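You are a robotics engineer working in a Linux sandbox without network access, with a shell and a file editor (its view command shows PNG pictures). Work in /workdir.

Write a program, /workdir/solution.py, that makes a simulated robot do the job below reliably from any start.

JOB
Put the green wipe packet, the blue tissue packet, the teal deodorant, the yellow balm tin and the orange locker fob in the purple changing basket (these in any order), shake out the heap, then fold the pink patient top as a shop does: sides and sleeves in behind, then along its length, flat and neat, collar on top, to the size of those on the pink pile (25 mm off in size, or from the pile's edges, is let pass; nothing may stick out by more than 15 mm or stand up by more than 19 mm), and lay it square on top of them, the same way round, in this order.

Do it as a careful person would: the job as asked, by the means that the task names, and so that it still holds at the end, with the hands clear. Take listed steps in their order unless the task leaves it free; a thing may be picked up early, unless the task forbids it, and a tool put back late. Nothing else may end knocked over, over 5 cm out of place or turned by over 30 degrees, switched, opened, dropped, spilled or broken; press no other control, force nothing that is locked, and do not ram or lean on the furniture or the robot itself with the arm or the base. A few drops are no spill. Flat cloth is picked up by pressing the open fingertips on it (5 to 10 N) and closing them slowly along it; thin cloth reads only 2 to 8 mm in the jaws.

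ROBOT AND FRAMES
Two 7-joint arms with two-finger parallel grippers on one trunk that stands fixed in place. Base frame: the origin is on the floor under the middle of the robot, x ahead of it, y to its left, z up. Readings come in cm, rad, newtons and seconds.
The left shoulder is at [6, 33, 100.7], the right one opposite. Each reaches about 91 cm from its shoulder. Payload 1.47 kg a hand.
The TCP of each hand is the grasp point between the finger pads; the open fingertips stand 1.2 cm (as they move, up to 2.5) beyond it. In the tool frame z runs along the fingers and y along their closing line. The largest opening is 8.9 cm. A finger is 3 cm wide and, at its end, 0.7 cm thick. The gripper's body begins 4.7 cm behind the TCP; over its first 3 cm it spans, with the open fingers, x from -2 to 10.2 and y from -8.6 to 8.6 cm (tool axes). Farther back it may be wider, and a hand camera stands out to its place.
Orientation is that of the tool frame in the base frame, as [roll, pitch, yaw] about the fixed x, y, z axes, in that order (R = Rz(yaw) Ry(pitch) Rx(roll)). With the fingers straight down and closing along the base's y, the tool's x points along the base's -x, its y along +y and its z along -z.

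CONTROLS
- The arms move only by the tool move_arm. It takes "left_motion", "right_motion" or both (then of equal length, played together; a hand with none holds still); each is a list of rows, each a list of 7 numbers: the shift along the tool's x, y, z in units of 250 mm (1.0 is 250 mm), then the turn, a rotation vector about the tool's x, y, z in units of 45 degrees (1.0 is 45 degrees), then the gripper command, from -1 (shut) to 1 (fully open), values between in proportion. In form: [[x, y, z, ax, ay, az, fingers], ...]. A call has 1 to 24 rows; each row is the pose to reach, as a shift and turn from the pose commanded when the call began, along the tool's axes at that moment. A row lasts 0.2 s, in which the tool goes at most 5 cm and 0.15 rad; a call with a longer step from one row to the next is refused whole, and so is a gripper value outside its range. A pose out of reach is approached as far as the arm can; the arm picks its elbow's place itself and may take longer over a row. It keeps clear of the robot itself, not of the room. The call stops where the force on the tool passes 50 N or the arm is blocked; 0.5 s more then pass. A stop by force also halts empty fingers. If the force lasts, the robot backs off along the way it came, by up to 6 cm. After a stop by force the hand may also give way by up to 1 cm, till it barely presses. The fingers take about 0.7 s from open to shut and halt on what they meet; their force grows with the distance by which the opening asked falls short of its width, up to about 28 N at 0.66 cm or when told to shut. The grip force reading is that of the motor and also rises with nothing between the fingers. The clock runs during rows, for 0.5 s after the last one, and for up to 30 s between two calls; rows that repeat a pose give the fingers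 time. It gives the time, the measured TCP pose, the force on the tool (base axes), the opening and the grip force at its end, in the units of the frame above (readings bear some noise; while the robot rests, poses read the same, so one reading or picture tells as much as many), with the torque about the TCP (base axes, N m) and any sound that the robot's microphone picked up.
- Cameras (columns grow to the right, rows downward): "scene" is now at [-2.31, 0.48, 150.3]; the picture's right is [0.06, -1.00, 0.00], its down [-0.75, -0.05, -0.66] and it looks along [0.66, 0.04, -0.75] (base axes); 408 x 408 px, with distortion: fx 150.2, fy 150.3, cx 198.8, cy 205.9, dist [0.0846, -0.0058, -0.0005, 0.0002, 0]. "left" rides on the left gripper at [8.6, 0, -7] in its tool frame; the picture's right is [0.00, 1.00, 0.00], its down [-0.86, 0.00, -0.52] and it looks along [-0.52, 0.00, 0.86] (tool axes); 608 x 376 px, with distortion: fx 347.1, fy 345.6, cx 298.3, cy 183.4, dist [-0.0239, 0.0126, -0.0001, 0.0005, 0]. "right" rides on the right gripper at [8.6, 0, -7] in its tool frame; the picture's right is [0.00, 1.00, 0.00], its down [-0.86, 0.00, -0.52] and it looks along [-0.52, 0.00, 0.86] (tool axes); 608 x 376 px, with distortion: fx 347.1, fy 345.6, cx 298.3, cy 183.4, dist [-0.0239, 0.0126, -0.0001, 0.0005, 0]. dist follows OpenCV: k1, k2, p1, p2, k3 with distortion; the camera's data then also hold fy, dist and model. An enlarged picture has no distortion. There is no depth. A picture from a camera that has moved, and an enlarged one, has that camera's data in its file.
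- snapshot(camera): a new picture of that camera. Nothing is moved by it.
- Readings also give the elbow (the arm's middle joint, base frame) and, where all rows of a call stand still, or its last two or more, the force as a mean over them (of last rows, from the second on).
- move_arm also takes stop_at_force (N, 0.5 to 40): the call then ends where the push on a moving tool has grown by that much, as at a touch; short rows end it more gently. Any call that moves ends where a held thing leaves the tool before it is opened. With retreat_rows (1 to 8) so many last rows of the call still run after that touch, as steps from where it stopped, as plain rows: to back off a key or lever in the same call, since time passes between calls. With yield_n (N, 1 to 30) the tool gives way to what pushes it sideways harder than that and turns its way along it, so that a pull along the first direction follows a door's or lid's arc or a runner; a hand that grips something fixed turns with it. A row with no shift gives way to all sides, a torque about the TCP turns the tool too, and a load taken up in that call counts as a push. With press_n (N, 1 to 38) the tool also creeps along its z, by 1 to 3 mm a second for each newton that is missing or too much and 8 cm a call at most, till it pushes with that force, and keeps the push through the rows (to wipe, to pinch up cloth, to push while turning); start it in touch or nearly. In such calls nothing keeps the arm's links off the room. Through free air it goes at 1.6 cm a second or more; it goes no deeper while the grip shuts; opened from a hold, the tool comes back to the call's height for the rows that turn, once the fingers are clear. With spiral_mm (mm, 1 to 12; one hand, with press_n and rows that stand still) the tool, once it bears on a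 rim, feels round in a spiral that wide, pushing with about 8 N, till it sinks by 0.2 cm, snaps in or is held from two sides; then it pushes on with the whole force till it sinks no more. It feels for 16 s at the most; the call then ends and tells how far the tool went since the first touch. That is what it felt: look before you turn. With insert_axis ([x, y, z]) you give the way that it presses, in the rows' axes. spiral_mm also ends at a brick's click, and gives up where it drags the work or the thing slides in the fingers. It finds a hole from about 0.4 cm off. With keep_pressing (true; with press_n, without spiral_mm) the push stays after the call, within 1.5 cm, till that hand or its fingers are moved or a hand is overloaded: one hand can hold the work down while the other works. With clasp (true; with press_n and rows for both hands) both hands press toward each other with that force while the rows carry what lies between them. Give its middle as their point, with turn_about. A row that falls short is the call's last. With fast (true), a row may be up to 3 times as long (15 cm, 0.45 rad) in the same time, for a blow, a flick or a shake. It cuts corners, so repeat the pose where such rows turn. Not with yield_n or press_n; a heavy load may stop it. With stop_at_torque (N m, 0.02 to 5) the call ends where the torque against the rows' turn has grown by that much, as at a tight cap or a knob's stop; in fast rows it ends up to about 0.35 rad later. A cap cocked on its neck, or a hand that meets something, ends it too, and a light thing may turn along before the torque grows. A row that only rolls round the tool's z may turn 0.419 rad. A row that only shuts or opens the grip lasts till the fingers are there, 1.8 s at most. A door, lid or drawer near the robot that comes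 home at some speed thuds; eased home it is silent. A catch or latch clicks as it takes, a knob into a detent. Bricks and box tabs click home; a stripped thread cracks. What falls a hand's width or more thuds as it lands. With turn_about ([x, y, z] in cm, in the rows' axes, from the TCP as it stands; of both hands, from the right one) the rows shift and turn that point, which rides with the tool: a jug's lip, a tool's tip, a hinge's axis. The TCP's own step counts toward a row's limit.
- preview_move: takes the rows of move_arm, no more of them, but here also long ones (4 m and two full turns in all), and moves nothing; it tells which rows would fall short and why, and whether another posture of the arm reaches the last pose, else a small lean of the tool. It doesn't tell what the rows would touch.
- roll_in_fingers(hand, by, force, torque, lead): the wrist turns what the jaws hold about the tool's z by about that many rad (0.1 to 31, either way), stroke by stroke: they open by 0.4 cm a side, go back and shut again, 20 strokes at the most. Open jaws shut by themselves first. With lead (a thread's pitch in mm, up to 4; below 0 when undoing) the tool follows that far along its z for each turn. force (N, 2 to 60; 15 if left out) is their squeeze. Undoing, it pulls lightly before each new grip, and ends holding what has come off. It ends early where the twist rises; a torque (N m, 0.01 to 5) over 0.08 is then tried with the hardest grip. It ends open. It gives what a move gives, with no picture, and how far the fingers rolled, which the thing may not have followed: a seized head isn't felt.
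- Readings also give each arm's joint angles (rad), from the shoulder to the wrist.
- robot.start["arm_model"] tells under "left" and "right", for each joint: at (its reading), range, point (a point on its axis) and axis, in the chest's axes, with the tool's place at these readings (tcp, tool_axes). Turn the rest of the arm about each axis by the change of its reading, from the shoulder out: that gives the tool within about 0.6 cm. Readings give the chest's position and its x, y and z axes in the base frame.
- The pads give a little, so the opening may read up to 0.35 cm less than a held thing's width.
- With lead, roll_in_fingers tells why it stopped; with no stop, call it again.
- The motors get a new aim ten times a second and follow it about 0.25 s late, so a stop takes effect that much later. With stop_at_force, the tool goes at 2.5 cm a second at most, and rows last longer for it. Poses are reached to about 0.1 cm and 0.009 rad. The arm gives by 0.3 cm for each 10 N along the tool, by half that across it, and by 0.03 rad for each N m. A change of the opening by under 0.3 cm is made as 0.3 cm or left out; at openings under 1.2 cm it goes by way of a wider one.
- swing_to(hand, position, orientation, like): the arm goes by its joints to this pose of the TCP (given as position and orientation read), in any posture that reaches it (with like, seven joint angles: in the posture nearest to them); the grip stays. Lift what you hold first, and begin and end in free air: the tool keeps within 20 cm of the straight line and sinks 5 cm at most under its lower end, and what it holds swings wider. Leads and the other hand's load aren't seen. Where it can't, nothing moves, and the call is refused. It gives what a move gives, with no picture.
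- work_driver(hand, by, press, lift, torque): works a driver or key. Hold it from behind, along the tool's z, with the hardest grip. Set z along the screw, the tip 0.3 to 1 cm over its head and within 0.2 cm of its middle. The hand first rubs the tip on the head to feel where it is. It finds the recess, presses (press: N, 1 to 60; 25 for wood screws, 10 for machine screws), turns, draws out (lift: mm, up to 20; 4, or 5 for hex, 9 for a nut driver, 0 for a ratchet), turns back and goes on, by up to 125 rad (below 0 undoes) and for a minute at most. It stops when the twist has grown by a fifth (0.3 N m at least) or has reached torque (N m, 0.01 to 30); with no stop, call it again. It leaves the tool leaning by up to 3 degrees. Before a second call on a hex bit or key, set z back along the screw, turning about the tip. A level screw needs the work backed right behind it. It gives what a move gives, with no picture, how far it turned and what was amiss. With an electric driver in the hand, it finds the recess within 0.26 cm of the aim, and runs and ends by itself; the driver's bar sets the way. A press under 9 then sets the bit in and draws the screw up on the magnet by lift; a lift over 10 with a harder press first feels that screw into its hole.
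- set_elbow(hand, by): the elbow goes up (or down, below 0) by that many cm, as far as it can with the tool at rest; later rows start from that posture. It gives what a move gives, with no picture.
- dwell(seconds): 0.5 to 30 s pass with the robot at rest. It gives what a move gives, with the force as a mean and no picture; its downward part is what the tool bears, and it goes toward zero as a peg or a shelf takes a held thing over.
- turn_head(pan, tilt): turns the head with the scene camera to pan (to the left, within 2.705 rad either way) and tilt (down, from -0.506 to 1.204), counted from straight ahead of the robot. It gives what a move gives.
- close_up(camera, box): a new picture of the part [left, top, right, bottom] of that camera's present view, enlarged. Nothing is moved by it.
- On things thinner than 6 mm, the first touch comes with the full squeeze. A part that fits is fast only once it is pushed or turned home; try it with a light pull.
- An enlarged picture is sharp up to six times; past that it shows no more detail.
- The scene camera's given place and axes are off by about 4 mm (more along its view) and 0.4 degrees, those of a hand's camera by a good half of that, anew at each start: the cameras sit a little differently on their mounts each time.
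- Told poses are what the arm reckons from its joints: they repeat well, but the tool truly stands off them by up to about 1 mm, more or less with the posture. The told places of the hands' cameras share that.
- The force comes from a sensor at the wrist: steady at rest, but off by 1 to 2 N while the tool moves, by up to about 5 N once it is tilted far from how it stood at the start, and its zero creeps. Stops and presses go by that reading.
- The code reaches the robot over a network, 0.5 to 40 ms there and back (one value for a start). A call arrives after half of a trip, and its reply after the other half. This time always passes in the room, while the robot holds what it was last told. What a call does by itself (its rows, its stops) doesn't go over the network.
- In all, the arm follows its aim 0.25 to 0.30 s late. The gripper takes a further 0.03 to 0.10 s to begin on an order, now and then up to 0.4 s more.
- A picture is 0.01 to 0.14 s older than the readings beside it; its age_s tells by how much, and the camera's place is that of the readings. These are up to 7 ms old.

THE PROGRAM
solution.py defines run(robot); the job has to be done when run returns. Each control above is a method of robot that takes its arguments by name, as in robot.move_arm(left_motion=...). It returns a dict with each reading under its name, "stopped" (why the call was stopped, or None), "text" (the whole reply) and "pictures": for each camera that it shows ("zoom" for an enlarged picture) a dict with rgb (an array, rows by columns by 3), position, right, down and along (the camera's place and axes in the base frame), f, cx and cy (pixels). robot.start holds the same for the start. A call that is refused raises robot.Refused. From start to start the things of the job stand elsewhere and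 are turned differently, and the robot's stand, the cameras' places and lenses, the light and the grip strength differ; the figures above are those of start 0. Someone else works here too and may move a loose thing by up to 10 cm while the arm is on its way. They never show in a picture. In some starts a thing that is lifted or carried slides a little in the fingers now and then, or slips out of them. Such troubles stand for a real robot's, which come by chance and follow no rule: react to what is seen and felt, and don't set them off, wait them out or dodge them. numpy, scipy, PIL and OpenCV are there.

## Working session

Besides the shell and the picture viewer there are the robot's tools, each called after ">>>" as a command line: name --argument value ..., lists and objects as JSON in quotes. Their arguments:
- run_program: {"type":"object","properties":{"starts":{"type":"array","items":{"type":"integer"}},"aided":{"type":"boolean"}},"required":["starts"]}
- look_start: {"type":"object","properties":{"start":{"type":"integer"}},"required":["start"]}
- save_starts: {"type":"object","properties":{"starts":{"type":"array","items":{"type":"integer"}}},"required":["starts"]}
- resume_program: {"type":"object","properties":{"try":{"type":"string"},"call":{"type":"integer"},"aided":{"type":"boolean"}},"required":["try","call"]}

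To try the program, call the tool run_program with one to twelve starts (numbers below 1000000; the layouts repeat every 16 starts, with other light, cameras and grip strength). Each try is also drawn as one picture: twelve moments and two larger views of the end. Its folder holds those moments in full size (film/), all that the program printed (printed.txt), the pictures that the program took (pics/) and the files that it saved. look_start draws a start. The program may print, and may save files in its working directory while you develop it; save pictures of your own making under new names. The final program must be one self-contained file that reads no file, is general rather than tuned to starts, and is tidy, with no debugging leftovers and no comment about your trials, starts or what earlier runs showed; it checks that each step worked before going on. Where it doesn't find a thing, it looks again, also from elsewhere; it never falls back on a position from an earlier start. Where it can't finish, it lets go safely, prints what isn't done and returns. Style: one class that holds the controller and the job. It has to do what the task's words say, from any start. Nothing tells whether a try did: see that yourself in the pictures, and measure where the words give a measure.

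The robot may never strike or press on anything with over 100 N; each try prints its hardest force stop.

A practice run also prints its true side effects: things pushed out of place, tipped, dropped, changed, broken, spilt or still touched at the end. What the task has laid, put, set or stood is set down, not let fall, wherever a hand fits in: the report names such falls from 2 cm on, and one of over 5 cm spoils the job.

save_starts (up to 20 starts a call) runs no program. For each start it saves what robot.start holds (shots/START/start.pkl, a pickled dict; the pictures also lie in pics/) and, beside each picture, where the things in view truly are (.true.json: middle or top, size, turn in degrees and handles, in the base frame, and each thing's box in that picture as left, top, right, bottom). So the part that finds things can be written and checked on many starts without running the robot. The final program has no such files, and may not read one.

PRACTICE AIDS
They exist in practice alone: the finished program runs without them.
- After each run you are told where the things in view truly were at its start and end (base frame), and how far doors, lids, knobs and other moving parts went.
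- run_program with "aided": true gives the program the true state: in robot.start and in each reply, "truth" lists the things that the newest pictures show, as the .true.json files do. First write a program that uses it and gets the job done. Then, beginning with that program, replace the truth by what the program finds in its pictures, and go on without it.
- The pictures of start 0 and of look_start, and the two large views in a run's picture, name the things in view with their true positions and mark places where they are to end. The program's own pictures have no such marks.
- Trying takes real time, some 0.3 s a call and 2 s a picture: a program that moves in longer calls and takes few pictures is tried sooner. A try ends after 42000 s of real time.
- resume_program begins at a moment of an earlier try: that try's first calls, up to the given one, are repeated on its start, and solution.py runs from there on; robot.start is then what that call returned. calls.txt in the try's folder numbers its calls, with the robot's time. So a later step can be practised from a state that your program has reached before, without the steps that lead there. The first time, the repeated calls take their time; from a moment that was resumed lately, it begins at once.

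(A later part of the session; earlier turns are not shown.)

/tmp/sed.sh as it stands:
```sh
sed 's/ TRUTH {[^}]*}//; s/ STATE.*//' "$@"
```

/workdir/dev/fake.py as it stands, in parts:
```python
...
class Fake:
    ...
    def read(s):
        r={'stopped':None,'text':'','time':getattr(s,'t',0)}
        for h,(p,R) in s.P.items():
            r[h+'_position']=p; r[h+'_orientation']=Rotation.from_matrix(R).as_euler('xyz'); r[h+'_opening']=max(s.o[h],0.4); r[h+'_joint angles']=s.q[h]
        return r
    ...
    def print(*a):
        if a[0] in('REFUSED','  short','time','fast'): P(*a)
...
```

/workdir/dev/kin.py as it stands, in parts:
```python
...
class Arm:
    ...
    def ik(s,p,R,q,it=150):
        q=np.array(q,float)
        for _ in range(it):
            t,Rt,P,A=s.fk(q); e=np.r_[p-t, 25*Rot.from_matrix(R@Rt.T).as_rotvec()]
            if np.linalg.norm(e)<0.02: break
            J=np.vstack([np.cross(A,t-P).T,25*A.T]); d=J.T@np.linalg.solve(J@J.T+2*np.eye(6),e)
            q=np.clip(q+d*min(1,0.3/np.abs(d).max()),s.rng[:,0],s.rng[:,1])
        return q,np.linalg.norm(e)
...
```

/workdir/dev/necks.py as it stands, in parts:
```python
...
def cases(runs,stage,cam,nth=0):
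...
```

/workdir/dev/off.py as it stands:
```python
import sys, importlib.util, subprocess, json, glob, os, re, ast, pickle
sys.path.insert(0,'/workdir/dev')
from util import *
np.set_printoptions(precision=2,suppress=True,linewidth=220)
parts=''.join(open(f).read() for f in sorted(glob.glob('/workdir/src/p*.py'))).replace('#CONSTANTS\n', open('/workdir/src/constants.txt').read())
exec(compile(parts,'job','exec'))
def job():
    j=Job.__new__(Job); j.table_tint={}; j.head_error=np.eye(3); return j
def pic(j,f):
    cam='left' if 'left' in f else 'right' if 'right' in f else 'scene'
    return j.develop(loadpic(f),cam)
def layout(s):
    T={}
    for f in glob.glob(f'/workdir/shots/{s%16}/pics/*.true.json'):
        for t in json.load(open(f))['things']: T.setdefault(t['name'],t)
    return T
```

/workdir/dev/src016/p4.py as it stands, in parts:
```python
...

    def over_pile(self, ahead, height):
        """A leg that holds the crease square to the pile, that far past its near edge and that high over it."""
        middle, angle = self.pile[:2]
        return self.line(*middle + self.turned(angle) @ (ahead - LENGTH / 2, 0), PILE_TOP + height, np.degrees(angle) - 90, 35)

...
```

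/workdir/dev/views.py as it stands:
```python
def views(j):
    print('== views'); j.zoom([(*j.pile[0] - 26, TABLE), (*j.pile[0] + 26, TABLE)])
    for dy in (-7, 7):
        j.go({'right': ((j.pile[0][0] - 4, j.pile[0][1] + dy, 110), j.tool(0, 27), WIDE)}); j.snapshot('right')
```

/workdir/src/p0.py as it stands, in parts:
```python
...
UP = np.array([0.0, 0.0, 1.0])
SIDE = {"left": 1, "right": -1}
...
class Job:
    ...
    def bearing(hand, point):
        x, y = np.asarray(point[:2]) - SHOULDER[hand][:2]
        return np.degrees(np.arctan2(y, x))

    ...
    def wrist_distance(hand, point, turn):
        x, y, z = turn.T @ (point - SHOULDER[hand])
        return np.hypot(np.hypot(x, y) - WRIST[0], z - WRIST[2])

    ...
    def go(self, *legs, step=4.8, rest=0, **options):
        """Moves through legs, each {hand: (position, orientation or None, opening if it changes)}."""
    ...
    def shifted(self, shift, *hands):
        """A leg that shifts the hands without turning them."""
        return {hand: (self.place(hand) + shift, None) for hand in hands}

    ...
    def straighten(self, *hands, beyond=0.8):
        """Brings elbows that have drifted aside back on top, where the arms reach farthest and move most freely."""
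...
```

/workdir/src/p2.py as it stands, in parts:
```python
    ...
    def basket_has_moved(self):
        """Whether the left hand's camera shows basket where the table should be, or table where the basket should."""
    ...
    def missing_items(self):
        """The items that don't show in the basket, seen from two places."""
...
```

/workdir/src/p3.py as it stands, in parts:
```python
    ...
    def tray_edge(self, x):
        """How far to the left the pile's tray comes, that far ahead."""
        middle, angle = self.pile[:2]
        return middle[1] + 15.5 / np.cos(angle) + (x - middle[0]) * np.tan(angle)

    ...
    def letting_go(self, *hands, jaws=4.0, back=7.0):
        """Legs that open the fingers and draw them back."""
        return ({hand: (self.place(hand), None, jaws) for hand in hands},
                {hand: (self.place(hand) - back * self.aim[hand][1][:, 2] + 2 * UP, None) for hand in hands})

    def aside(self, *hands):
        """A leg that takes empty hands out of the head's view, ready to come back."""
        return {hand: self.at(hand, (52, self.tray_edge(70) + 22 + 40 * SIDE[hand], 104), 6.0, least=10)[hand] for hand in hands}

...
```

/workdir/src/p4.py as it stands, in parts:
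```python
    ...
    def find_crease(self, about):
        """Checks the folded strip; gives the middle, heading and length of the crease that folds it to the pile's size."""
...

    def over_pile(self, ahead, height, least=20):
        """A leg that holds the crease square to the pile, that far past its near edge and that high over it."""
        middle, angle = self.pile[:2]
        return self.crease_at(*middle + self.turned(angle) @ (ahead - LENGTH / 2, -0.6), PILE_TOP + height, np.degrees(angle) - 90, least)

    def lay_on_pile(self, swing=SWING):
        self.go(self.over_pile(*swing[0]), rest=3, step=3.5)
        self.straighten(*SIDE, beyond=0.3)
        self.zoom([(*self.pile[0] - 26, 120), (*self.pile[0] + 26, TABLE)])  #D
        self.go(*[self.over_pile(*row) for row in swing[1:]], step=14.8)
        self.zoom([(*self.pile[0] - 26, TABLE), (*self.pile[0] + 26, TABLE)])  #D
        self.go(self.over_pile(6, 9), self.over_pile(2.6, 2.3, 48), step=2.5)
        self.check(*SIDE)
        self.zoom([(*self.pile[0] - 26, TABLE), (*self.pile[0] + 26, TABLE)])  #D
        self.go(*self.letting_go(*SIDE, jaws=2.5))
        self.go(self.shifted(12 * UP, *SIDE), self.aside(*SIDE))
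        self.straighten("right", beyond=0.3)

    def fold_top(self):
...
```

```bash
cd /workdir/dev; cat kin.py | head -50; cat > /tmp/k1.py <<'EOF'
exec(open('/workdir/dev/off.py').read())
from kin import Arm
A={h:Arm(h) for h in SIDE}
for pile in ((70.5,-25,2),(74,-18,9),(74,-29,-11),(72,-31,-1),(75,-24,11)):
  for slant in (12,20):
    j=job(); j.pile=(np.array(pile[:2]),np.radians(pile[2])); j.fold={'right':8.3,'left':-8.3}; j.slant={'right':slant,'left':max(slant+14,32)}
    out=[]
    for pitch in (20,30,38,48):
        leg=j.over_pile(2.6,2.3,pitch); o=[]
        for h in SIDE:
            p,R=leg[h]; b=j.bearing(h,p); q,e=A[h].ik(p,R,[-SIDE[h]*np.radians(b),-0.3,0,2.2,0,0.8,1.3 if h=='right' else 0.7],800)
            o.append(f"{h[0]} d{j.wrist_distance(h,p,R):.0f} j3 {q[2]:.1f} j5 {q[4]:.1f} j6 {q[5]:.1f} j7 {q[6]:.1f} e{e:.0f}")
        out.append(f"{pitch}: "+o[1])
    print(pile,slant,' | '.join(out))
EOF
python3 /tmp/k1.py; grep -A14 '== lay_on_pile' /workdir/runs/020_start213/log.txt | sh /tmp/sed.sh /dev/stdin | cut -c1-230; tail -32 /workdir/runs/025_start213/log.txt | sh /tmp/sed.sh /dev/stdin | cut -c1-230 | head -16
```

```text
import numpy as np, pickle
from scipy.spatial.transform import Rotation as Rot
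S=pickle.load(open('/workdir/shots/0/start.pkl','rb'))
class Arm:
    def __init__(s,h):
        m=S['arm_model'][h]; s.at=np.array(m['at']); s.rng=np.array(m['range']); s.P=np.array(m['point'])+[0,0,100.7]; s.A=np.array(m['axis']); s.A/=np.linalg.norm(s.A,axis=1)[:,None]
        s.t=np.array(m['tcp'])+[0,0,100.7]; s.R=np.array(m['tool_axes']).T
    def fk(s,q):
        R=np.eye(3); t=np.zeros(3); P=[];A=[]
        for i in range(7):
            P.append(R@s.P[i]+t); A.append(R@s.A[i])
            Ri=Rot.from_rotvec(s.A[i]*(q[i]-s.at[i])).as_matrix()
            t=t+R@(s.P[i]-Ri@s.P[i]); R=R@Ri
        return R@s.t+t, R@s.R, np.array(P), np.array(A)
    def ik(s,p,R,q,it=150):
        q=np.array(q,float)
        for _ in range(it):
            t,Rt,P,A=s.fk(q); e=np.r_[p-t, 25*Rot.from_matrix(R@Rt.T).as_rotvec()]
            if np.linalg.norm(e)<0.02: break
            J=np.vstack([np.cross(A,t-P).T,25*A.T]); d=J.T@np.linalg.solve(J@J.T+2*np.eye(6),e)
            q=np.clip(q+d*min(1,0.3/np.abs(d).max()),s.rng[:,0],s.rng[:,1])
        return q,np.linalg.norm(e)
def tool(az,lean,spin=0):
    # leaning outward along azimuth az, camera on the upper side
    R0=np.diag([1.0,-1.0,-1.0])
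    return (Rot.from_euler('z',az)*Rot.from_euler('y',-lean)).as_matrix()@R0@Rot.from_euler('z',spin).as_matrix()
if __name__=='__main__':
    a=Arm('right')
    for z in (75,80,100,120,140,160):
        out=[]
        for lean in (0,15,30,45,60,75,90,110,130):
            q=np.array([0,0.2,0,1.2,0,1.0,0]); best=None
            for r in np.arange(40,95,0.5):
                q2,e=a.ik(np.array([6+r,-33,z]),tool(0,np.radians(lean)),q)
                if e<0.1: best=r; q=q2
            out.append(best)
        print(z,out)
(70.5, -25, 2) 12 20: r d33 j3 0.2 j5 -0.8 j6 0.3 j7 2.3 e0 | 30: r d29 j3 0.3 j5 -1.5 j6 0.2 j7 2.9 e0 | 38: r d27 j3 2.0 j5 -0.2 j6 -0.4 j7 2.0 e0 | 48: r d25 j3 0.9 j5 0.7 j6 -1.0 j7 0.8 e0
(70.5, -25, 2) 20 20: r d34 j3 0.3 j5 -1.0 j6 0.5 j7 2.5 e0 | 30: r d30 j3 0.5 j5 -1.5 j6 0.4 j7 3.0 e0 | 38: r d28 j3 1.5 j5 -2.1 j6 1.2 j7 3.1 e0 | 48: r d26 j3 1.9 j5 -0.0 j6 -0.6 j7 2.3 e0
(74, -18, 9) 12 20: r d38 j3 0.0 j5 -0.7 j6 0.3 j7 2.1 e0 | 30: r d34 j3 -0.1 j5 -1.3 j6 0.1 j7 2.7 e0 | 38: r d32 j3 1.3 j5 -2.0 j6 0.7 j7 3.1 e0 | 48: r d30 j3 0.5 j5 0.6 j6 -0.8 j7 1.0 e0
(74, -18, 9) 20 20: r d38 j3 0.2 j5 -1.0 j6 0.5 j7 2.4 e0 | 30: r d35 j3 0.2 j5 -1.4 j6 0.4 j7 2.9 e0 | 38: r d32 j3 1.4 j5 -2.0 j6 1.0 j7 3.1 e0 | 48: r d31 j3 1.9 j5 -0.5 j6 -0.6 j7 2.7 e0
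(74, -29, -11) 12 20: r d36 j3 0.2 j5 -0.8 j6 0.5 j7 2.5 e0 | 30: r d33 j3 0.3 j5 -1.3 j6 0.4 j7 3.0 e0 | 38: r d30 j3 1.6 j5 -2.1 j6 1.4 j7 3.1 e0 | 48: r d28 j3 1.9 j5 -0.3 j6 -0.5 j7 2.6 e0
(74, -29, -11) 20 20: r d38 j3 0.3 j5 -0.9 j6 0.6 j7 2.7 e0 | 30: r d34 j3 0.4 j5 -1.3 j6 0.6 j7 3.1 e0 | 38: r d32 j3 1.6 j5 -2.2 j6 1.8 j7 3.1 e0 | 48: r d30 j3 1.5 j5 -2.5 j6 1.9 j7 3.1 e0
(72, -31, -1) 12 20: r d34 j3 0.1 j5 -0.7 j6 0.3 j7 2.2 e0 | 30: r d31 j3 0.1 j5 -1.5 j6 0.1 j7 2.8 e0 | 38: r d28 j3 -0.0 j5 0.7 j6 -0.4 j7 1.0 e0 | 48: r d27 j3 0.7 j5 0.6 j6 -0.9 j7 0.9 e0
(72, -31, -1) 20 20: r d35 j3 0.2 j5 -1.0 j6 0.4 j7 2.5 e0 | 30: r d31 j3 0.4 j5 -1.5 j6 0.4 j7 3.0 e0 | 38: r d29 j3 1.5 j5 -2.0 j6 1.0 j7 3.1 e0 | 48: r d27 j3 2.1 j5 0.0 j6 -0.6 j7 2.1 e0
(75, -24, 11) 12 20: r d39 j3 -0.0 j5 -0.5 j6 0.2 j7 1.8 e0 | 30: r d35 j3 -0.4 j5 -0.6 j6 -0.1 j7 2.0 e0 | 38: r d33 j3 -0.4 j5 -0.1 j6 -0.4 j7 1.6 e0 | 48: r d31 j3 0.1 j5 0.1 j6 -0.7 j7 1.3 e0
(75, -24, 11) 20 20: r d38 j3 0.0 j5 -0.9 j6 0.4 j7 2.3 e0 | 30: r d35 j3 -0.0 j5 -1.5 j6 0.2 j7 2.8 e0 | 38: r d33 j3 1.1 j5 -2.0 j6 0.6 j7 3.1 e0 | 48: r d31 j3 0.5 j5 0.6 j6 -0.8 j7 0.9 e0
== lay_on_pile after call 182 t 333.1
#183 10286s move_arm t 335.8 late -0.0 | l [ 59.1 -15.3 117.8] F [-0.1 -0.1 -0.3] o 0.65 j [ 0.3  0.5  0.7  1.  -0.5  1.1 -0.8] | r [ 57.1 -38.  118. ] F [ 0.1 -0.3 -0.5] o 0.73 j [ 0.1 -0.3 -0.2  2.  -0.1  0.9  1.6] 
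#184 10301s set_elbow t 336.9 late 0.6 | l [ 59.1 -15.3 117.9] F [ 0.3 -0.2 -0.3] o 0.65 j [ 0.4  0.5  0.5  1.1 -0.3  1.  -0.8] left hand out of reach, approached as far as the arm can: row 1
#185 10301s close_up
#186 10353s move_arm t 339.7 late 0.7 | l [ 70.8 -16.1  89.7] F [-0.5 -0.2 -0.2] o 0.44 j [ 0.4  1.   0.4  1.1 -0.5  0.6 -0.8] | r [ 68.8 -39.1  90. ] F [ 0.1 -0.4  0.1] o 0.73 j [ 0.1  0.3 -0.1  2.1  0.2  0.1  1.4] 
#187 10354s close_up
#188 10395s move_arm t 341.4 late -0.0 | l [ 59.2 -14.9  81.7] F [ 1.5 -0.4  3. ] o 0.44 j [ 0.9  0.8 -0.3  1.8 -0.6 -0.3 -0.4] | r [ 56.9 -38.3  81.7] F [ 0.7 -0.8  0.2] o 0.73 j [-0.2  0.4  0.2  2.6  0.1 -0.7  1.4] 
#189 10396s close_up
#190 10427s move_arm t 343.6 late 1.1 | l [ 55.3 -11.5  88.2] F [0.5 0.1 0.5] o 2.44 j [ 0.9  0.5 -0.3  2.  -0.7 -0.3 -0.4] | r [ 51.9 -37.6  88.4] F [ 0.  -0.4  0.3] o 2.52 j [-0.3  0.   0.2  2.8  0.1 -0.5  1.5] 
#191 10431s move_arm t 349.0 late 0.9 | l [ 41.8  58.1 107.8] F [0.1 0.  0.2] o 8.84 j [-0.2 -0.4 -0.3  2.2 -0.2  1.   0.1] | r [ 41.9 -51.7 107.8] F [ 0.1 -0.2  0.3] o 8.89 j [ 0.2 -0.6 -0.5  2.3 -0.4  1.1  0.3] 
#192 10432s close_up
#193 10434s move_arm t 351.9 late 0.8 | r [ 70.2 -28.7 115.6] F [-0.1 -0.3  0.2] o 8.89 j [ 0.4  0.3 -0.4  1.4  0.1  1.1 -0.1] 
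#194 10435s snapshot
#195 10437s move_arm t 354.1 late 0.1 | r [ 41.9 -51.9 107.9] F [ 0.1 -0.3 -0.2] o 8.89 j [ 0.2 -0.6 -0.5  2.3 -0.4  1.1  0.3] 
#21 699s close_up
#22 850s move_arm t 334.2 late 0.2 | l [ 61.3 -17.1 118.5] F [-0.2 -0.5 -0.1] o 0.68 j [ 0.5  0.6  0.3  0.8  0.1  1.1 -1.1] | r [ 59.7 -37.  118.8] F [ 0.2 -0.2 -0.5] o 0.73 j [ 0.4  0.  -0.3  1.5 -0.4  1.3  1.8] 
#23 878s set_elbow t 335.1 late 0.4 | r [ 59.7 -37.  118.8] F [ 0.2  0.  -0.4] o 0.73 j [ 0.4  0.  -0.3  1.5 -0.4  1.3  1.8] right hand out of reach, approached as far as the arm can: row 1
#24 879s close_up
#25 981s move_arm t 338.3 late 1.1 | l [ 70.3 -17.5  96.5] F [-0.1 -0.4  0.2] o 0.68 j [ 0.4  1.   0.4  0.9  0.1  0.8 -1.2] | r [ 68.7 -37.7  97. ] F [ 0.1 -0.1 -0.2] o 0.68 j [ 0.4  0.4 -0.4  1.7 -0.4  0.8  1.9] 
#26 981s close_up
#27 1058s move_arm t 341.7 late 1.1 | l [ 59.  -16.7  81.3] F [-0.1 -1.1  2.4] o 0.68 j [ 0.5  0.9  0.3  1.8  0.1 -0.5 -1.4] | r [ 57.3 -37.1  81.5] F [0.  0.2 1. ] o 0.68 j [ 1.3  1.1 -1.4  2.5 -0.7 -0.6  3.1] 
#28 1059s close_up
#29 1086s move_arm t 343.2 late 0.4 | l [ 55.  -12.5  87.2] F [ 0.2 -0.1  0.7] o 2.47 j [ 0.5  0.6  0.3  2.1  0.1 -0.5 -1.4] | r [ 52.5 -34.4  87.8] F [ 0.2 -0.6  0.4] o 2.47 j [ 1.7  0.8 -1.6  2.7 -0.5 -0.3  2.7] 
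#30 1099s move_arm t 348.9 late 1.4 | l [ 51.8  49.3 103.9] F [ 0.1 -0.3  0.4] o 5.95 j [ 1.5  0.3 -2.   2.   0.4  1.1 -0.3] | r [ 51.9 -30.6 103.4] F [ 0.  -0.4  0.2] o 6.01 j [ 2.6  0.2 -2.6  2.1  0.1  1.1 -0.1] 
#31 1103s swing_to t 352.8 late 3.4 | r [ 52.  -30.7 103.9] F [ 0.  -0.3  0.3] o 6.01 j [ 0.1 -0.2 -0.   2.1 -0.   1.1  0. ] 
== views
#32 1103s close_up
#33 1105s move_arm t 354.3 late 0.0 | r [ 71.2 -35.6 110.2] F [ 0.  -0.2  0.4] o 8.89 j [ 0.   0.2 -0.1  1.5  0.   0.9 -0.1] 
#34 1106s snapshot
#35 1108s move_arm t 356.3 late 0.9 | r [ 71.3 -21.7 110.2] F [-0.2 -0.3  0.1] o 8.89 j [ 0.2  0.3 -0.   1.5 -0.1  0.9  0.2] 
```

```bash
cd /workdir; python3 - <<'EOF'
def rep(p,a,b):
    s=open(p).read(); assert s.count(a)==1,(p,a,s.count(a)); open(p,'w').write(s.replace(a,b))
rep('src/p4.py','self.over_pile(2.6, 2.3, 48)','self.over_pile(2.4, 2.3)')
rep('src/p4.py','def over_pile(self, ahead, height, least=20):','def over_pile(self, ahead, height):')
rep('src/p4.py','np.degrees(angle) - 90, least)','np.degrees(angle) - 90, 20)')
rep('src/p4.py','''        self.go(*self.letting_go(*SIDE, jaws=2.5))
        self.go(self.shifted(12 * UP, *SIDE), self.aside(*SIDE))
        self.straighten("right", beyond=0.3)
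''','''        self.go(*self.letting_go(*SIDE, jaws=3.0, back=4))
        self.go(self.shifted(16 * UP, *SIDE), self.aside(*SIDE))
        self.straighten(*SIDE, beyond=0.3)
''')
EOF
cd dev; python3 fake.py | cut -c1-150; cd ..; python3 dev/build.py dbg.py views.py x3.py; cp -r src dev/src026
```

```text
(72, -30, -3) False
fast ['lay_out', 'lay_out'] 13
fast ['lay_on_pile', 'fold_top'] 8
time 256.9999999999999 {'take_heap': 1.5, 'pinch': 63.5, 'hang': 17.8, 'shake': 31.0, 'hand_over': 9.3, 'grip': 1.4, 'hold_up': 15.0, 'part': 24.5, 't
(74, -18, 9) True
fast ['lay_out', 'lay_out'] 13
fast ['lay_on_pile', 'fold_top'] 8
time 201.1 {'take_heap': 1.5, 'pinch': 51.3, 'hang': 12.8, 'shake': 21.7, 'hand_over': 6.2, 'grip': 0.7, 'hold_up': 11.1, 'part': 18.2, 'take_other_sl
(74, -29, -10) True
fast ['lay_out', 'lay_out'] 13
fast ['lay_on_pile', 'fold_top'] 8
time 201.19999999999993 {'take_heap': 1.5, 'pinch': 50.9, 'hang': 13.2, 'shake': 21.7, 'hand_over': 6.2, 'grip': 0.7, 'hold_up': 10.7, 'part': 18.9, '
(75, -23, 12) False
fast ['lay_out', 'lay_out'] 13
fast ['lay_on_pile', 'fold_top'] 8
time 255.5 {'take_heap': 1.5, 'pinch': 63.9, 'hang': 18.2, 'shake': 31.0, 'hand_over': 9.3, 'grip': 1.4, 'hold_up': 14.2, 'part': 23.8, 'take_other_sl
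1049 lines
```

```bash
cd /workdir/dev; cat > /tmp/t1.py <<'EOF'
exec(open('/workdir/dev/necks.py').read().split("if __name__")[0])
for run,j,d,T in cases(sorted(glob.glob('/workdir/runs/020_start21[3469]')),'take_crease','left'):
    p=pic(j,d['file']); j.look_down=lambda *a:p; j.straighten=lambda *a,**k:None; j.snapshot=lambda c:p
    about=max(j.tray_edge(56), j.tray_edge(76)) + 7
    try: print(j.find_crease(about))
    except RuntimeError as e: print(run,e)
    print(j.basket_has_moved()); j.find_basket_again=lambda a:None; print(j.missing_items())
EOF
python3 /tmp/t1.py
```

```text
neck (array([69.93, 26.73]), np.float64(1.5009831567151235), np.float64(0.18163195736788623)) front 0.91059923
strip -8.224826122109679 [55.94 55.41 55.4  55.2  55.   54.6  54.4  54.2 ] [82.4 83.4 83.2 83.2 83.2 83.2 83.4 83.2] [26.46 27.99 27.8  28.   28.2  28.6  29.   29.  ] -0.021154761904760424 True
(array([69.42, -8.22, 74.  ]), np.float64(1.211897810884336), np.float64(27.226000000000386))
basket check 1.25 20.6875
True
in basket [np.float64(0.0), np.float64(15.12), np.float64(0.0), np.float64(10.035), np.float64(11.8125)]
in basket [np.float64(0.0), np.float64(15.12), np.float64(0.0), np.float64(10.035), np.float64(11.8125)]
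['teal deodorant', 'blue tissue packet']
neck (array([65.03, 25.95]), np.float64(1.6057029118347832), np.float64(0.3279217562154118)) front 0.21009971
strip -9.541470057047608 [48.6 47.6 48.8 49.2 46.2 46.4 46.8 47.2] [76.6 76.8 76.6 76.4 76.4 76.2 76.  76. ] [28.  29.2 27.8 27.2 30.2 29.8 29.2 28.8] -0.04970238095238082 False
/workdir/runs/020_start214 the sides are not folded in neatly
basket check 0.1875 13.4375
True
in basket [np.float64(0.0), np.float64(15.75), np.float64(0.0), np.float64(6.547499999999999), np.float64(12.645)]
in basket [np.float64(0.0), np.float64(15.75), np.float64(0.0), np.float64(6.547499999999999), np.float64(12.645)]
['teal deodorant', 'blue tissue packet']
neck (array([69.81, 25.62]), np.float64(1.5009831567151235), np.float64(0.35430011222778074)) front 0.4071494
/workdir/runs/020_start216 the collar is not where it should be
basket check 0.0 9.0
True
in basket [np.float64(0.63), np.float64(15.1425), np.float64(12.195), np.float64(0.0), np.float64(5.6925)]
in basket [np.float64(0.63), np.float64(15.1425), np.float64(12.195), np.float64(0.0), np.float64(5.6925)]
['teal deodorant', 'yellow balm tin']
neck (array([70.1 , 33.36]), np.float64(1.53588974175501), np.float64(0.502096307619018)) front 0.38462868
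/workdir/runs/020_start219 the collar is not where it should be
basket check 0.75 15.0
True
in basket [np.float64(0.0), np.float64(13.635), np.float64(0.0), np.float64(10.7775), np.float64(7.739999999999999)]
in basket [np.float64(0.0), np.float64(13.635), np.float64(0.0), np.float64(10.7775), np.float64(7.739999999999999)]
['teal deodorant', 'blue tissue packet']
```

>>> run_program --starts '[300,301,302,303,304,305,306,307,308,309,310,311]' --aided true

```text
start 300: the program ran to its end; ended at 453 s after 238 calls; force stops 0; side effects: patient top is still touched; picture: runs/026_start300/film.png
truly, at the start (base frame, cm): green wipe packet middle [57.3, 32.1, 75.4], turned 0.0 degrees; cubicle basket top [65.9, 52.0, 74.4], turned -114.0 degrees; blue tissue packet middle [57.3, 24.6, 75.5], turned 0.0 degrees; teal deodorant middle [57.2, 17.6, 77.5], turned -90.0 degrees; yellow balm tin middle [57.2, 11.2, 75.5], turned -90.0 degrees; orange locker fob middle [57.2, 4.8, 75.2], turned -90.0 degrees; pink patient top middle [80.2, 14.3, 78.4], its own corners (two of the hem, then the upper outer ends) [[70.8, 13.4, 74.4], [81.2, 16.1, 74.2], [72.1, 1.7, 75.2], [73.3, 20.2, 74.1]], the middle of its top edge [91.1, 11.1, 74.5], 12% lying open; toiletries tray middle [57.2, 18.6, 74.4], turned -90.0 degrees; folded pink top middle [73.9, -28.8, 77.3], turned -100.0 degrees; folded pink top middle [74.4, -29.5, 75.4], turned -102.0 degrees
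truly, at the end (base frame, cm): green wipe packet middle [66.8, 46.6, 75.4], turned -24.0 degrees; cubicle basket top [65.9, 52.0, 74.4], turned -114.0 degrees; blue tissue packet middle [70.4, 54.6, 75.5], turned -24.0 degrees; teal deodorant middle [64.1, 59.1, 77.5], turned -114.0 degrees; yellow balm tin middle [60.1, 48.5, 75.5], turned -113.0 degrees; orange locker fob middle [62.3, 53.2, 75.2], turned -114.0 degrees; pink patient top middle [74.4, 0.5, 91.5], its own corners (two of the hem, then the upper outer ends) [[74.3, -9.8, 74.4], [72.0, -20.1, 105.5], [66.7, 8.4, 74.3], [70.5, 13.1, 105.2]], the middle of its top edge [67.0, 13.3, 100.5], 13% lying open; folded pink top middle [73.9, -28.8, 77.3], turned -100.0 degrees; folded pink top middle [74.4, -29.5, 75.4], turned -102.0 degrees; linen tray middle [74.6, -29.4, 74.4], turned -101.0 degrees

start 301: the program ran to its end; ended at 411 s after 231 calls; force stops 0; side effects: none; picture: runs/026_start301/film.png
truly, at the start (base frame, cm): green wipe packet middle [58.2, 31.4, 75.4], turned -6.0 degrees; cubicle basket top [62.3, 52.8, 74.4], turned -101.0 degrees; blue tissue packet middle [57.4, 24.0, 75.5], turned -6.0 degrees; teal deodorant middle [56.6, 17.0, 77.5], turned -96.0 degrees; yellow balm tin middle [55.9, 10.6, 75.5], turned -96.0 degrees; orange locker fob middle [55.3, 4.3, 75.2], turned -96.0 degrees; pink patient top middle [80.2, 14.3, 78.4], its own corners (two of the hem, then the upper outer ends) [[70.8, 13.4, 74.4], [81.2, 16.1, 74.2], [72.1, 1.7, 75.2], [73.3, 20.2, 74.1]], the middle of its top edge [91.1, 11.1, 74.5], 12% lying open; toiletries tray middle [56.7, 18.0, 74.4], turned -96.0 degrees
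truly, at the end (base frame, cm): green wipe packet middle [64.4, 48.1, 75.4], turned -10.0 degrees; cubicle basket top [62.3, 52.8, 74.4], turned -101.0 degrees; blue tissue packet middle [65.9, 56.7, 75.5], turned -10.0 degrees; teal deodorant middle [58.8, 59.5, 77.5], turned -107.0 degrees; yellow balm tin middle [57.4, 48.2, 75.5], turned -108.0 degrees; orange locker fob middle [58.2, 53.3, 75.2], turned -100.0 degrees; pink patient top middle [73.3, -28.9, 79.4], its own corners (two of the hem, then the upper outer ends) [[86.6, -22.7, 78.6], [88.3, -38.7, 78.9], [81.8, -30.0, 80.2], [84.8, -27.0, 79.4]], the middle of its top edge [91.9, -28.2, 78.5], 31% lying open; purple changing basket middle [62.3, 52.8, 76.5], turned -101.0 degrees
truly, parts that move: disinfectant spray trigger turns from 0 (shut) to 22 (open) degrees: -0 at the start, -0 to -0 on the way, -0 at the end

start 302: the program ran to its end; ended at 450 s after 233 calls; force stops 0; side effects: patient top is still touched; picture: runs/026_start302/film.png
truly, at the start (base frame, cm): green wipe packet middle [57.9, 41.5, 75.4], turned -3.0 degrees; cubicle basket top [63.6, 62.0, 74.4], turned -95.0 degrees; blue tissue packet middle [57.5, 34.1, 75.5], turned -3.0 degrees; teal deodorant middle [57.1, 27.1, 77.5], turned -93.0 degrees; yellow balm tin middle [56.8, 20.7, 75.5], turned -93.0 degrees; orange locker fob middle [56.4, 14.3, 75.2], turned -93.0 degrees; pink patient top middle [81.8, 19.8, 78.4], its own corners (two of the hem, then the upper outer ends) [[91.2, 20.6, 74.4], [80.8, 17.9, 74.2], [89.9, 32.3, 75.2], [88.7, 13.8, 74.1]], the middle of its top edge [70.9, 22.9, 74.5], 12% lying open; folded pink top middle [74.4, -18.3, 77.3], turned -81.0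 degrees; toiletries tray middle [57.2, 28.1, 74.4], turned -93.0 degrees; folded pink top middle [75.1, -18.7, 75.4], turned -83.0 degrees; linen tray middle [75.3, -18.6, 74.4], turned -82.0 degrees
truly, at the end (base frame, cm): green wipe packet middle [66.2, 57.0, 75.4], turned -5.0 degrees; cubicle basket top [63.6, 61.9, 74.4], turned -95.0 degrees; blue tissue packet middle [66.9, 65.6, 75.5], turned -5.0 degrees; teal deodorant middle [59.6, 67.8, 77.5], turned -100.0 degrees; yellow balm tin middle [59.1, 56.3, 75.5], turned -101.0 degrees; orange locker fob middle [59.8, 61.7, 75.2], turned -95.0 degrees; pink patient top middle [72.5, 13.8, 87.0], its own corners (two of the hem, then the upper outer ends) [[71.7, 34.7, 74.4], [71.1, 38.9, 74.4], [71.8, 4.9, 77.1], [62.1, 5.6, 92.2]], the middle of its top edge [69.1, 3.5, 114.5], 17% lying open; toiletries tray middle [57.2, 28.1, 74.4], turned -93.0 degrees; purple changing basket middle [63.6, 61.9, 76.5], turned -95.0 degrees
truly, parts that move: disinfectant spray trigger turns from 0 (shut) to 22 (open) degrees: -0 at the start, -0 to -0 on the way, -0 at the end

start 303: the program ran to its end; ended at 452 s after 244 calls; force stops 0; side effects: patient top is still touched; picture: runs/026_start303/film.png
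truly, at the start (base frame, cm): green wipe packet middle [56.2, 37.9, 75.4], turned -1.0 degrees; cubicle basket top [64.9, 58.5, 74.4], turned -81.0 degrees; blue tissue packet middle [56.1, 30.4, 75.5], turned -1.0 degrees; teal deodorant middle [56.0, 23.4, 77.5], turned -91.0 degrees; yellow balm tin middle [55.9, 17.0, 75.5], turned -91.0 degrees; orange locker fob middle [55.8, 10.6, 75.2], turned -91.0 degrees; pink patient top middle [81.8, 14.8, 78.4], its own corners (two of the hem, then the upper outer ends) [[91.2, 15.6, 74.4], [80.8, 12.9, 74.2], [89.9, 27.3, 75.2], [88.7, 8.8, 74.1]], the middle of its top edge [70.9, 17.9, 74.5], 12% lying open; toiletries tray middle [56.0, 24.4, 74.4], turned -91.0 degrees; purple changing basket middle [64.9, 58.5, 76.5], turned -81.0 degrees
truly, at the end (base frame, cm): green wipe packet middle [68.5, 54.9, 75.4], turned 10.0 degrees; cubicle basket top [64.9, 58.5, 74.4], turned -81.0 degrees; blue tissue packet middle [67.0, 63.7, 75.5], turned 10.0 degrees; teal deodorant middle [59.4, 63.9, 77.5], turned -82.0 degrees; yellow balm tin middle [61.9, 52.8, 75.5], turned -80.0 degrees; orange locker fob middle [61.1, 58.0, 75.2], turned -81.0 degrees; pink patient top middle [67.4, 3.9, 119.3], its own corners (two of the hem, then the upper outer ends) [[61.6, -2.5, 84.3], [65.2, -5.8, 91.3], [67.1, 7.5, 127.8], [69.1, 9.9, 110.5]], the middle of its top edge [67.1, 5.4, 142.7], 6% lying open

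start 304: the program ran to its end; ended at 400 s after 217 calls; force stops 0; side effects: none; picture: runs/026_start304/film.png
truly, at the start (base frame, cm): green wipe packet middle [56.7, 31.9, 75.4], turned -4.0 degrees; cubicle basket top [66.6, 53.0, 74.4], turned -111.0 degrees; blue tissue packet middle [56.2, 24.5, 75.5], turned -4.0 degrees; teal deodorant middle [55.7, 17.5, 77.5], turned -94.0 degrees; yellow balm tin middle [55.3, 11.1, 75.5], turned -94.0 degrees; orange locker fob middle [54.8, 4.7, 75.2], turned -94.0 degrees; pink patient top middle [80.2, 14.3, 78.4], its own corners (two of the hem, then the upper outer ends) [[70.8, 13.4, 74.4], [81.2, 16.1, 74.2], [72.1, 1.7, 75.2], [73.3, 20.2, 74.1]], the middle of its top edge [91.1, 11.1, 74.5], 12% lying open; toiletries tray middle [55.8, 18.5, 74.4], turned -94.0 degrees; folded pink top middle [74.2, -31.4, 77.3], turned -91.0 degrees; purple changing basket middle [66.6, 53.0, 76.5], turned -111.0 degrees; folded pink top middle [74.8, -32.0, 75.4], turned -94.0 degrees
truly, at the end (base frame, cm): green wipe packet middle [67.9, 47.6, 75.4], turned -20.0 degrees; cubicle basket top [66.6, 53.0, 74.4], turned -111.0 degrees; blue tissue packet middle [70.8, 56.0, 75.5], turned -20.0 degrees; teal deodorant middle [64.4, 60.0, 77.5], turned -117.0 degrees; yellow balm tin middle [61.0, 49.1, 75.5], turned -113.0 degrees; orange locker fob middle [62.9, 53.9, 75.2], turned -110.0 degrees; pink patient top middle [72.3, -31.4, 79.4], its own corners (two of the hem, then the upper outer ends) [[86.2, -19.9, 79.1], [84.5, -45.1, 78.8], [80.6, -31.9, 78.8], [84.3, -28.9, 78.4]], the middle of its top edge [91.4, -33.5, 78.5], 32% lying open; purple changing basket middle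 [66.6, 53.0, 76.5], turned -111.0 degrees

start 305: the program ran to its end; ended at 453 s after 241 calls; force stops 0; side effects: patient top is still touched; picture: runs/026_start305/film.png
truly, at the start (base frame, cm): green wipe packet middle [55.1, 42.6, 75.4], turned 0.0 degrees; cubicle basket top [64.2, 63.2, 74.4], turned -84.0 degrees; blue tissue packet middle [55.1, 35.1, 75.5], turned 0.0 degrees; teal deodorant middle [55.0, 28.1, 77.5], turned -90.0 degrees; yellow balm tin middle [55.0, 21.7, 75.5], turned -90.0 degrees; orange locker fob middle [54.9, 15.3, 75.2], turned -90.0 degrees; pink patient top middle [81.8, 19.8, 78.4], its own corners (two of the hem, then the upper outer ends) [[91.2, 20.6, 74.4], [80.8, 17.9, 74.2], [89.9, 32.3, 75.2], [88.7, 13.8, 74.1]], the middle of its top edge [70.9, 22.9, 74.5], 12% lying open; toiletries tray middle [55.0, 29.1, 74.4], turned -90.0 degrees; purple changing basket middle [64.2, 63.2, 76.5], turned -84.0 degrees
truly, at the end (base frame, cm): green wipe packet middle [67.7, 59.3, 75.4], turned 6.0 degrees; cubicle basket top [64.2, 63.2, 74.4], turned -84.0 degrees; blue tissue packet middle [66.8, 67.9, 75.5], turned 6.0 degrees; teal deodorant middle [59.5, 68.6, 77.5], turned -85.0 degrees; yellow balm tin middle [60.9, 57.5, 75.5], turned -85.0 degrees; orange locker fob middle [60.6, 62.6, 75.2], turned -84.0 degrees; pink patient top middle [74.0, 10.9, 94.7], its own corners (two of the hem, then the upper outer ends) [[72.6, -11.2, 107.0], [71.4, 4.0, 74.1], [70.4, 20.0, 113.3], [70.5, 16.4, 77.8]], the middle of its top edge [75.1, 18.9, 113.2], 11% lying open; folded pink top middle [72.1, -18.6, 77.3], turned -81.0 degrees; folded pink top middle [72.8, -19.0, 75.4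], turned -84.0 degrees; linen tray middle [73.0, -18.9, 74.4], turned -82.0 degrees
truly, parts that move: disinfectant spray trigger turns from 0 (shut) to 22 (open) degrees: -0 at the start, -0 to -0 on the way, -0 at the end

start 306: the program ran to its end; ended at 383 s after 227 calls; force stops 0; side effects: none; picture: runs/026_start306/film.png
truly, at the start (base frame, cm): green wipe packet middle [55.7, 38.7, 75.4], turned 2.0 degrees; cubicle basket top [62.0, 57.6, 74.4], turned -96.0 degrees; blue tissue packet middle [56.0, 31.2, 75.5], turned 2.0 degrees; teal deodorant middle [56.3, 24.2, 77.5], turned -88.0 degrees; yellow balm tin middle [56.6, 17.8, 75.5], turned -88.0 degrees; orange locker fob middle [56.8, 11.4, 75.2], turned -88.0 degrees; pink patient top middle [80.2, 19.3, 78.4], its own corners (two of the hem, then the upper outer ends) [[70.8, 18.4, 74.4], [81.2, 21.1, 74.2], [72.1, 6.7, 75.2], [73.3, 25.2, 74.1]], the middle of its top edge [91.1, 16.1, 74.5], 12% lying open; toiletries tray middle [56.3, 25.2, 74.4], turned -88.0 degrees
truly, at the end (base frame, cm): green wipe packet middle [64.4, 52.8, 75.4], turned -6.0 degrees; cubicle basket top [62.0, 57.6, 74.4], turned -96.0 degrees; blue tissue packet middle [65.4, 61.6, 75.5], turned -6.0 degrees; teal deodorant middle [58.2, 63.7, 77.5], turned -94.0 degrees; yellow balm tin middle [57.6, 52.5, 75.5], turned -93.0 degrees; orange locker fob middle [58.0, 57.6, 75.2], turned -96.0 degrees; pink patient top middle [68.2, -25.1, 79.6], its own corners (two of the hem, then the upper outer ends) [[81.2, -17.1, 79.3], [78.9, -35.3, 79.1], [77.2, -28.0, 80.2], [78.0, -22.6, 79.5]], the middle of its top edge [86.8, -26.7, 78.5], 31% lying open; purple changing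 basket middle [62.0, 57.6, 76.5], turned -96.0 degrees

start 307: the program ran to its end; ended at 379 s after 215 calls; force stops 0; side effects: none; picture: runs/026_start307/film.png
truly, at the start (base frame, cm): green wipe packet middle [56.9, 38.1, 75.4], turned 1.0 degrees; cubicle basket top [57.5, 54.8, 74.4], turned -90.0 degrees; blue tissue packet middle [57.0, 30.6, 75.5], turned 1.0 degrees; teal deodorant middle [57.1, 23.6, 77.5], turned -89.0 degrees; yellow balm tin middle [57.3, 17.2, 75.5], turned -89.0 degrees; orange locker fob middle [57.4, 10.8, 75.2], turned -89.0 degrees; pink patient top middle [80.2, 19.3, 78.4], its own corners (two of the hem, then the upper outer ends) [[70.8, 18.4, 74.4], [81.2, 21.1, 74.2], [72.1, 6.7, 75.2], [73.3, 25.2, 74.1]], the middle of its top edge [91.1, 16.1, 74.5], 12% lying open; toiletries tray middle [57.1, 24.6, 74.4], turned -89.0 degrees; purple changing basket middle [57.5, 54.8, 76.5], turned -90.0 degrees
truly, at the end (base frame, cm): green wipe packet middle [60.5, 50.4, 75.4], turned 0.0 degrees; cubicle basket top [57.5, 54.8, 74.4], turned -90.0 degrees; blue tissue packet middle [60.5, 59.1, 75.5], turned 0.0 degrees; teal deodorant middle [53.2, 60.5, 77.5], turned -89.0 degrees; yellow balm tin middle [53.5, 49.4, 75.5], turned -90.0 degrees; orange locker fob middle [53.6, 54.5, 75.2], turned -90.0 degrees; pink patient top middle [67.9, -23.3, 79.7], its own corners (two of the hem, then the upper outer ends) [[82.7, -14.5, 78.5], [79.9, -32.6, 78.9], [77.3, -25.3, 79.2], [75.7, -21.5, 79.7]], the middle of its top edge [86.1, -25.0, 78.5], 29% lying open; purple changing basket middle [57.5, 54.8, 76.5], turned -90.0 degrees
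truly, parts that move: disinfectant spray trigger turns from 0 (shut) to 22 (open) degrees: -0 at the start, -0 to -0 on the way, -0 at the end

start 308: the program ran to its end; ended at 479 s after 262 calls; force stops 0; side effects: none; picture: runs/026_start308/film.png
truly, at the start (base frame, cm): green wipe packet middle [60.1, 36.7, 75.4], turned -9.0 degrees; cubicle basket top [66.9, 54.1, 74.4], turned -93.0 degrees; blue tissue packet middle [58.9, 29.3, 75.5], turned -9.0 degrees; teal deodorant middle [57.8, 22.4, 77.5], turned -99.0 degrees; yellow balm tin middle [56.8, 16.1, 75.5], turned -99.0 degrees; orange locker fob middle [55.9, 9.8, 75.2], turned -99.0 degrees; pink patient top middle [81.8, 14.8, 78.4], its own corners (two of the hem, then the upper outer ends) [[91.2, 15.6, 74.4], [80.8, 12.9, 74.2], [89.9, 27.3, 75.2], [88.7, 8.8, 74.1]], the middle of its top edge [70.9, 17.9, 74.5], 12% lying open; toiletries tray middle [58.0, 23.4, 74.4], turned -99.0 degrees; purple changing basket middle [66.9, 54.1, 76.5], turned -93.0 degrees; folded pink top middle [72.2, -25.4, 77.3], turned -85.0 degrees; folded pink top middle [72.9, -25.8, 75.4], turned -87.0 degrees; linen tray middle [73.1, -25.7, 74.4], turned -86.0 degrees
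truly, at the end (base frame, cm): green wipe packet middle [69.3, 49.5, 75.4], turned -4.0 degrees; cubicle basket top [66.9, 54.1, 74.4], turned -93.0 degrees; blue tissue packet middle [70.0, 58.3, 75.5], turned -4.0 degrees; teal deodorant middle [62.7, 60.2, 77.5], turned -104.0 degrees; yellow balm tin middle [62.4, 49.1, 75.5], turned -103.0 degrees; orange locker fob middle [62.9, 54.3, 75.2], turned -94.0 degrees; pink patient top middle [71.1, -25.8, 79.5], its own corners (two of the hem, then the upper outer ends) [[83.5, -19.4, 79.1], [83.6, -40.7, 75.5], [80.0, -28.8, 80.5], [80.1, -26.3, 79.6]], the middle of its top edge [89.6, -23.6, 78.5], 32% lying open; purple changing basket middle [66.9, 54.1, 76.5], turned -93.0 degrees

start 309: the program ran to its end; ended at 386 s after 214 calls; force stops 0; side effects: none; picture: runs/026_start309/film.png
truly, at the start (base frame, cm): green wipe packet middle [55.2, 32.8, 75.4], turned 1.0 degrees; cubicle basket top [69.9, 50.6, 74.4], turned -100.0 degrees; blue tissue packet middle [55.3, 25.3, 75.5], turned 1.0 degrees; teal deodorant middle [55.5, 18.3, 77.5], turned -89.0 degrees; yellow balm tin middle [55.6, 11.9, 75.5], turned -89.0 degrees; orange locker fob middle [55.7, 5.5, 75.2], turned -89.0 degrees; pink patient top middle [80.2, 14.3, 78.4], its own corners (two of the hem, then the upper outer ends) [[70.8, 13.4, 74.4], [81.2, 16.1, 74.2], [72.1, 1.7, 75.2], [73.3, 20.2, 74.1]], the middle of its top edge [91.1, 11.1, 74.5], 12% lying open; toiletries tray middle [55.4, 19.3, 74.4], turned -89.0 degrees; purple changing basket middle [69.9, 50.6, 76.5], turned -100.0 degrees; folded pink top middle [75.0, -28.3, 77.3], turned -93.0 degrees; folded pink top middle [75.6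, -28.8, 75.4], turned -96.0 degrees
truly, at the end (base frame, cm): green wipe packet middle [72.1, 45.6, 75.4], turned -9.0 degrees; cubicle basket top [69.9, 50.6, 74.4], turned -100.0 degrees; blue tissue packet middle [73.4, 54.4, 75.5], turned -9.0 degrees; teal deodorant middle [66.5, 57.1, 77.5], turned -99.0 degrees; yellow balm tin middle [65.1, 45.7, 75.5], turned -98.0 degrees; orange locker fob middle [66.0, 51.0, 75.2], turned -99.0 degrees; pink patient top middle [72.3, -28.5, 79.7], its own corners (two of the hem, then the upper outer ends) [[85.2, -25.9, 79.0], [84.2, -38.2, 78.7], [82.0, -30.2, 80.5], [80.8, -29.1, 78.8]], the middle of its top edge [91.5, -31.0, 78.5], 30% lying open; purple changing basket middle [69.9, 50.6, 76.5], turned -100.0 degrees
truly, parts that move: disinfectant spray trigger turns from 0 (shut) to 22 (open) degrees: -0 at the start, -0 to -0 on the way, -0 at the end

start 310: the program ran to its end; ended at 455 s after 251 calls; force stops 0; side effects: patient top is still touched; picture: runs/026_start310/film.png
truly, at the start (base frame, cm): green wipe packet middle [59.4, 33.0, 75.4], turned -9.0 degrees; cubicle basket top [60.1, 53.4, 74.4], turned -90.0 degrees; blue tissue packet middle [58.3, 25.6, 75.5], turned -9.0 degrees; teal deodorant middle [57.2, 18.7, 77.5], turned -99.0 degrees; yellow balm tin middle [56.2, 12.4, 75.5], turned -99.0 degrees; orange locker fob middle [55.2, 6.0, 75.2], turned -99.0 degrees; pink patient top middle [80.2, 14.3, 78.4], its own corners (two of the hem, then the upper outer ends) [[70.8, 13.4, 74.4], [81.2, 16.1, 74.2], [72.1, 1.7, 75.2], [73.3, 20.2, 74.1]], the middle of its top edge [91.1, 11.1, 74.5], 12% lying open; toiletries tray middle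 [57.3, 19.7, 74.4], turned -99.0 degrees; folded pink top middle [71.6, -29.7, 77.3], turned -84.0 degrees; folded pink top middle [72.3, -30.2, 75.4], turned -86.0 degrees; linen tray middle [72.5, -30.0, 74.4], turned -85.0 degrees
truly, at the end (base frame, cm): green wipe packet middle [63.1, 48.9, 75.4], turned 0.0 degrees; cubicle basket top [60.1, 53.4, 74.4], turned -90.0 degrees; blue tissue packet middle [63.1, 57.7, 75.5], turned 0.0 degrees; teal deodorant middle [55.7, 59.2, 77.5], turned -99.0 degrees; yellow balm tin middle [56.2, 47.9, 75.5], turned -101.0 degrees; orange locker fob middle [56.1, 53.1, 75.2], turned -90.0 degrees; pink patient top middle [85.8, -2.1, 94.4], its own corners (two of the hem, then the upper outer ends) [[90.7, -16.6, 83.2], [86.5, -8.1, 123.2], [87.4, -9.9, 122.6], [76.6, 15.6, 75.2]], the middle of its top edge [88.2, -10.4, 84.0], 11% lying open; toiletries tray middle [57.3, 19.7, 74.4], turned -99.0 degrees; purple changing basket middle [60.1, 53.4, 76.5], turned -90.0 degrees; core pot tray middle [81.5, 22.5, 34.1], turned -90.0 degrees; blue jar lid middle [72.7, 0.5, 35.4], turned -90.0 degrees

start 311: the program ran to its end; ended at 450 s after 236 calls; force stops 0; side effects: patient top is still touched; picture: runs/026_start311/film.png
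truly, at the start (base frame, cm): green wipe packet middle [59.3, 32.5, 75.4], turned -7.0 degrees; cubicle basket top [67.9, 52.1, 74.4], turned -94.0 degrees; blue tissue packet middle [58.4, 25.0, 75.5], turned -7.0 degrees; teal deodorant middle [57.5, 18.1, 77.5], turned -97.0 degrees; yellow balm tin middle [56.7, 11.8, 75.5], turned -97.0 degrees; orange locker fob middle [55.9, 5.4, 75.2], turned -97.0 degrees; pink patient top middle [81.8, 9.8, 78.4], its own corners (two of the hem, then the upper outer ends) [[91.2, 10.6, 74.4], [80.8, 7.9, 74.2], [89.9, 22.3, 75.2], [88.7, 3.8, 74.1]], the middle of its top edge [70.9, 12.9, 74.5], 12% lying open; toiletries tray middle [57.6, 19.1, 74.4], turned -97.0 degrees
truly, at the end (base frame, cm): green wipe packet middle [70.6, 47.4, 75.4], turned -4.0 degrees; cubicle basket top [67.9, 52.1, 74.4], turned -94.0 degrees; blue tissue packet middle [71.2, 56.1, 75.5], turned -4.0 degrees; teal deodorant middle [63.8, 58.1, 77.5], turned -103.0 degrees; yellow balm tin middle [63.5, 46.8, 75.5], turned -103.0 degrees; orange locker fob middle [64.0, 52.0, 75.2], turned -94.0 degrees; pink patient top middle [65.6, 19.8, 127.7], its own corners (two of the hem, then the upper outer ends) [[65.4, -19.6, 136.4], [69.4, -0.3, 108.5], [62.8, 42.8, 118.5], [61.6, 21.1, 111.5]], the middle of its top edge [66.1, 43.0, 131.1], 16% lying open
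truly, parts that move: disinfectant spray trigger turns from 0 (shut) to 22 (open) degrees: -0 at the start, -0 to -0 on the way, -0 at the end
```

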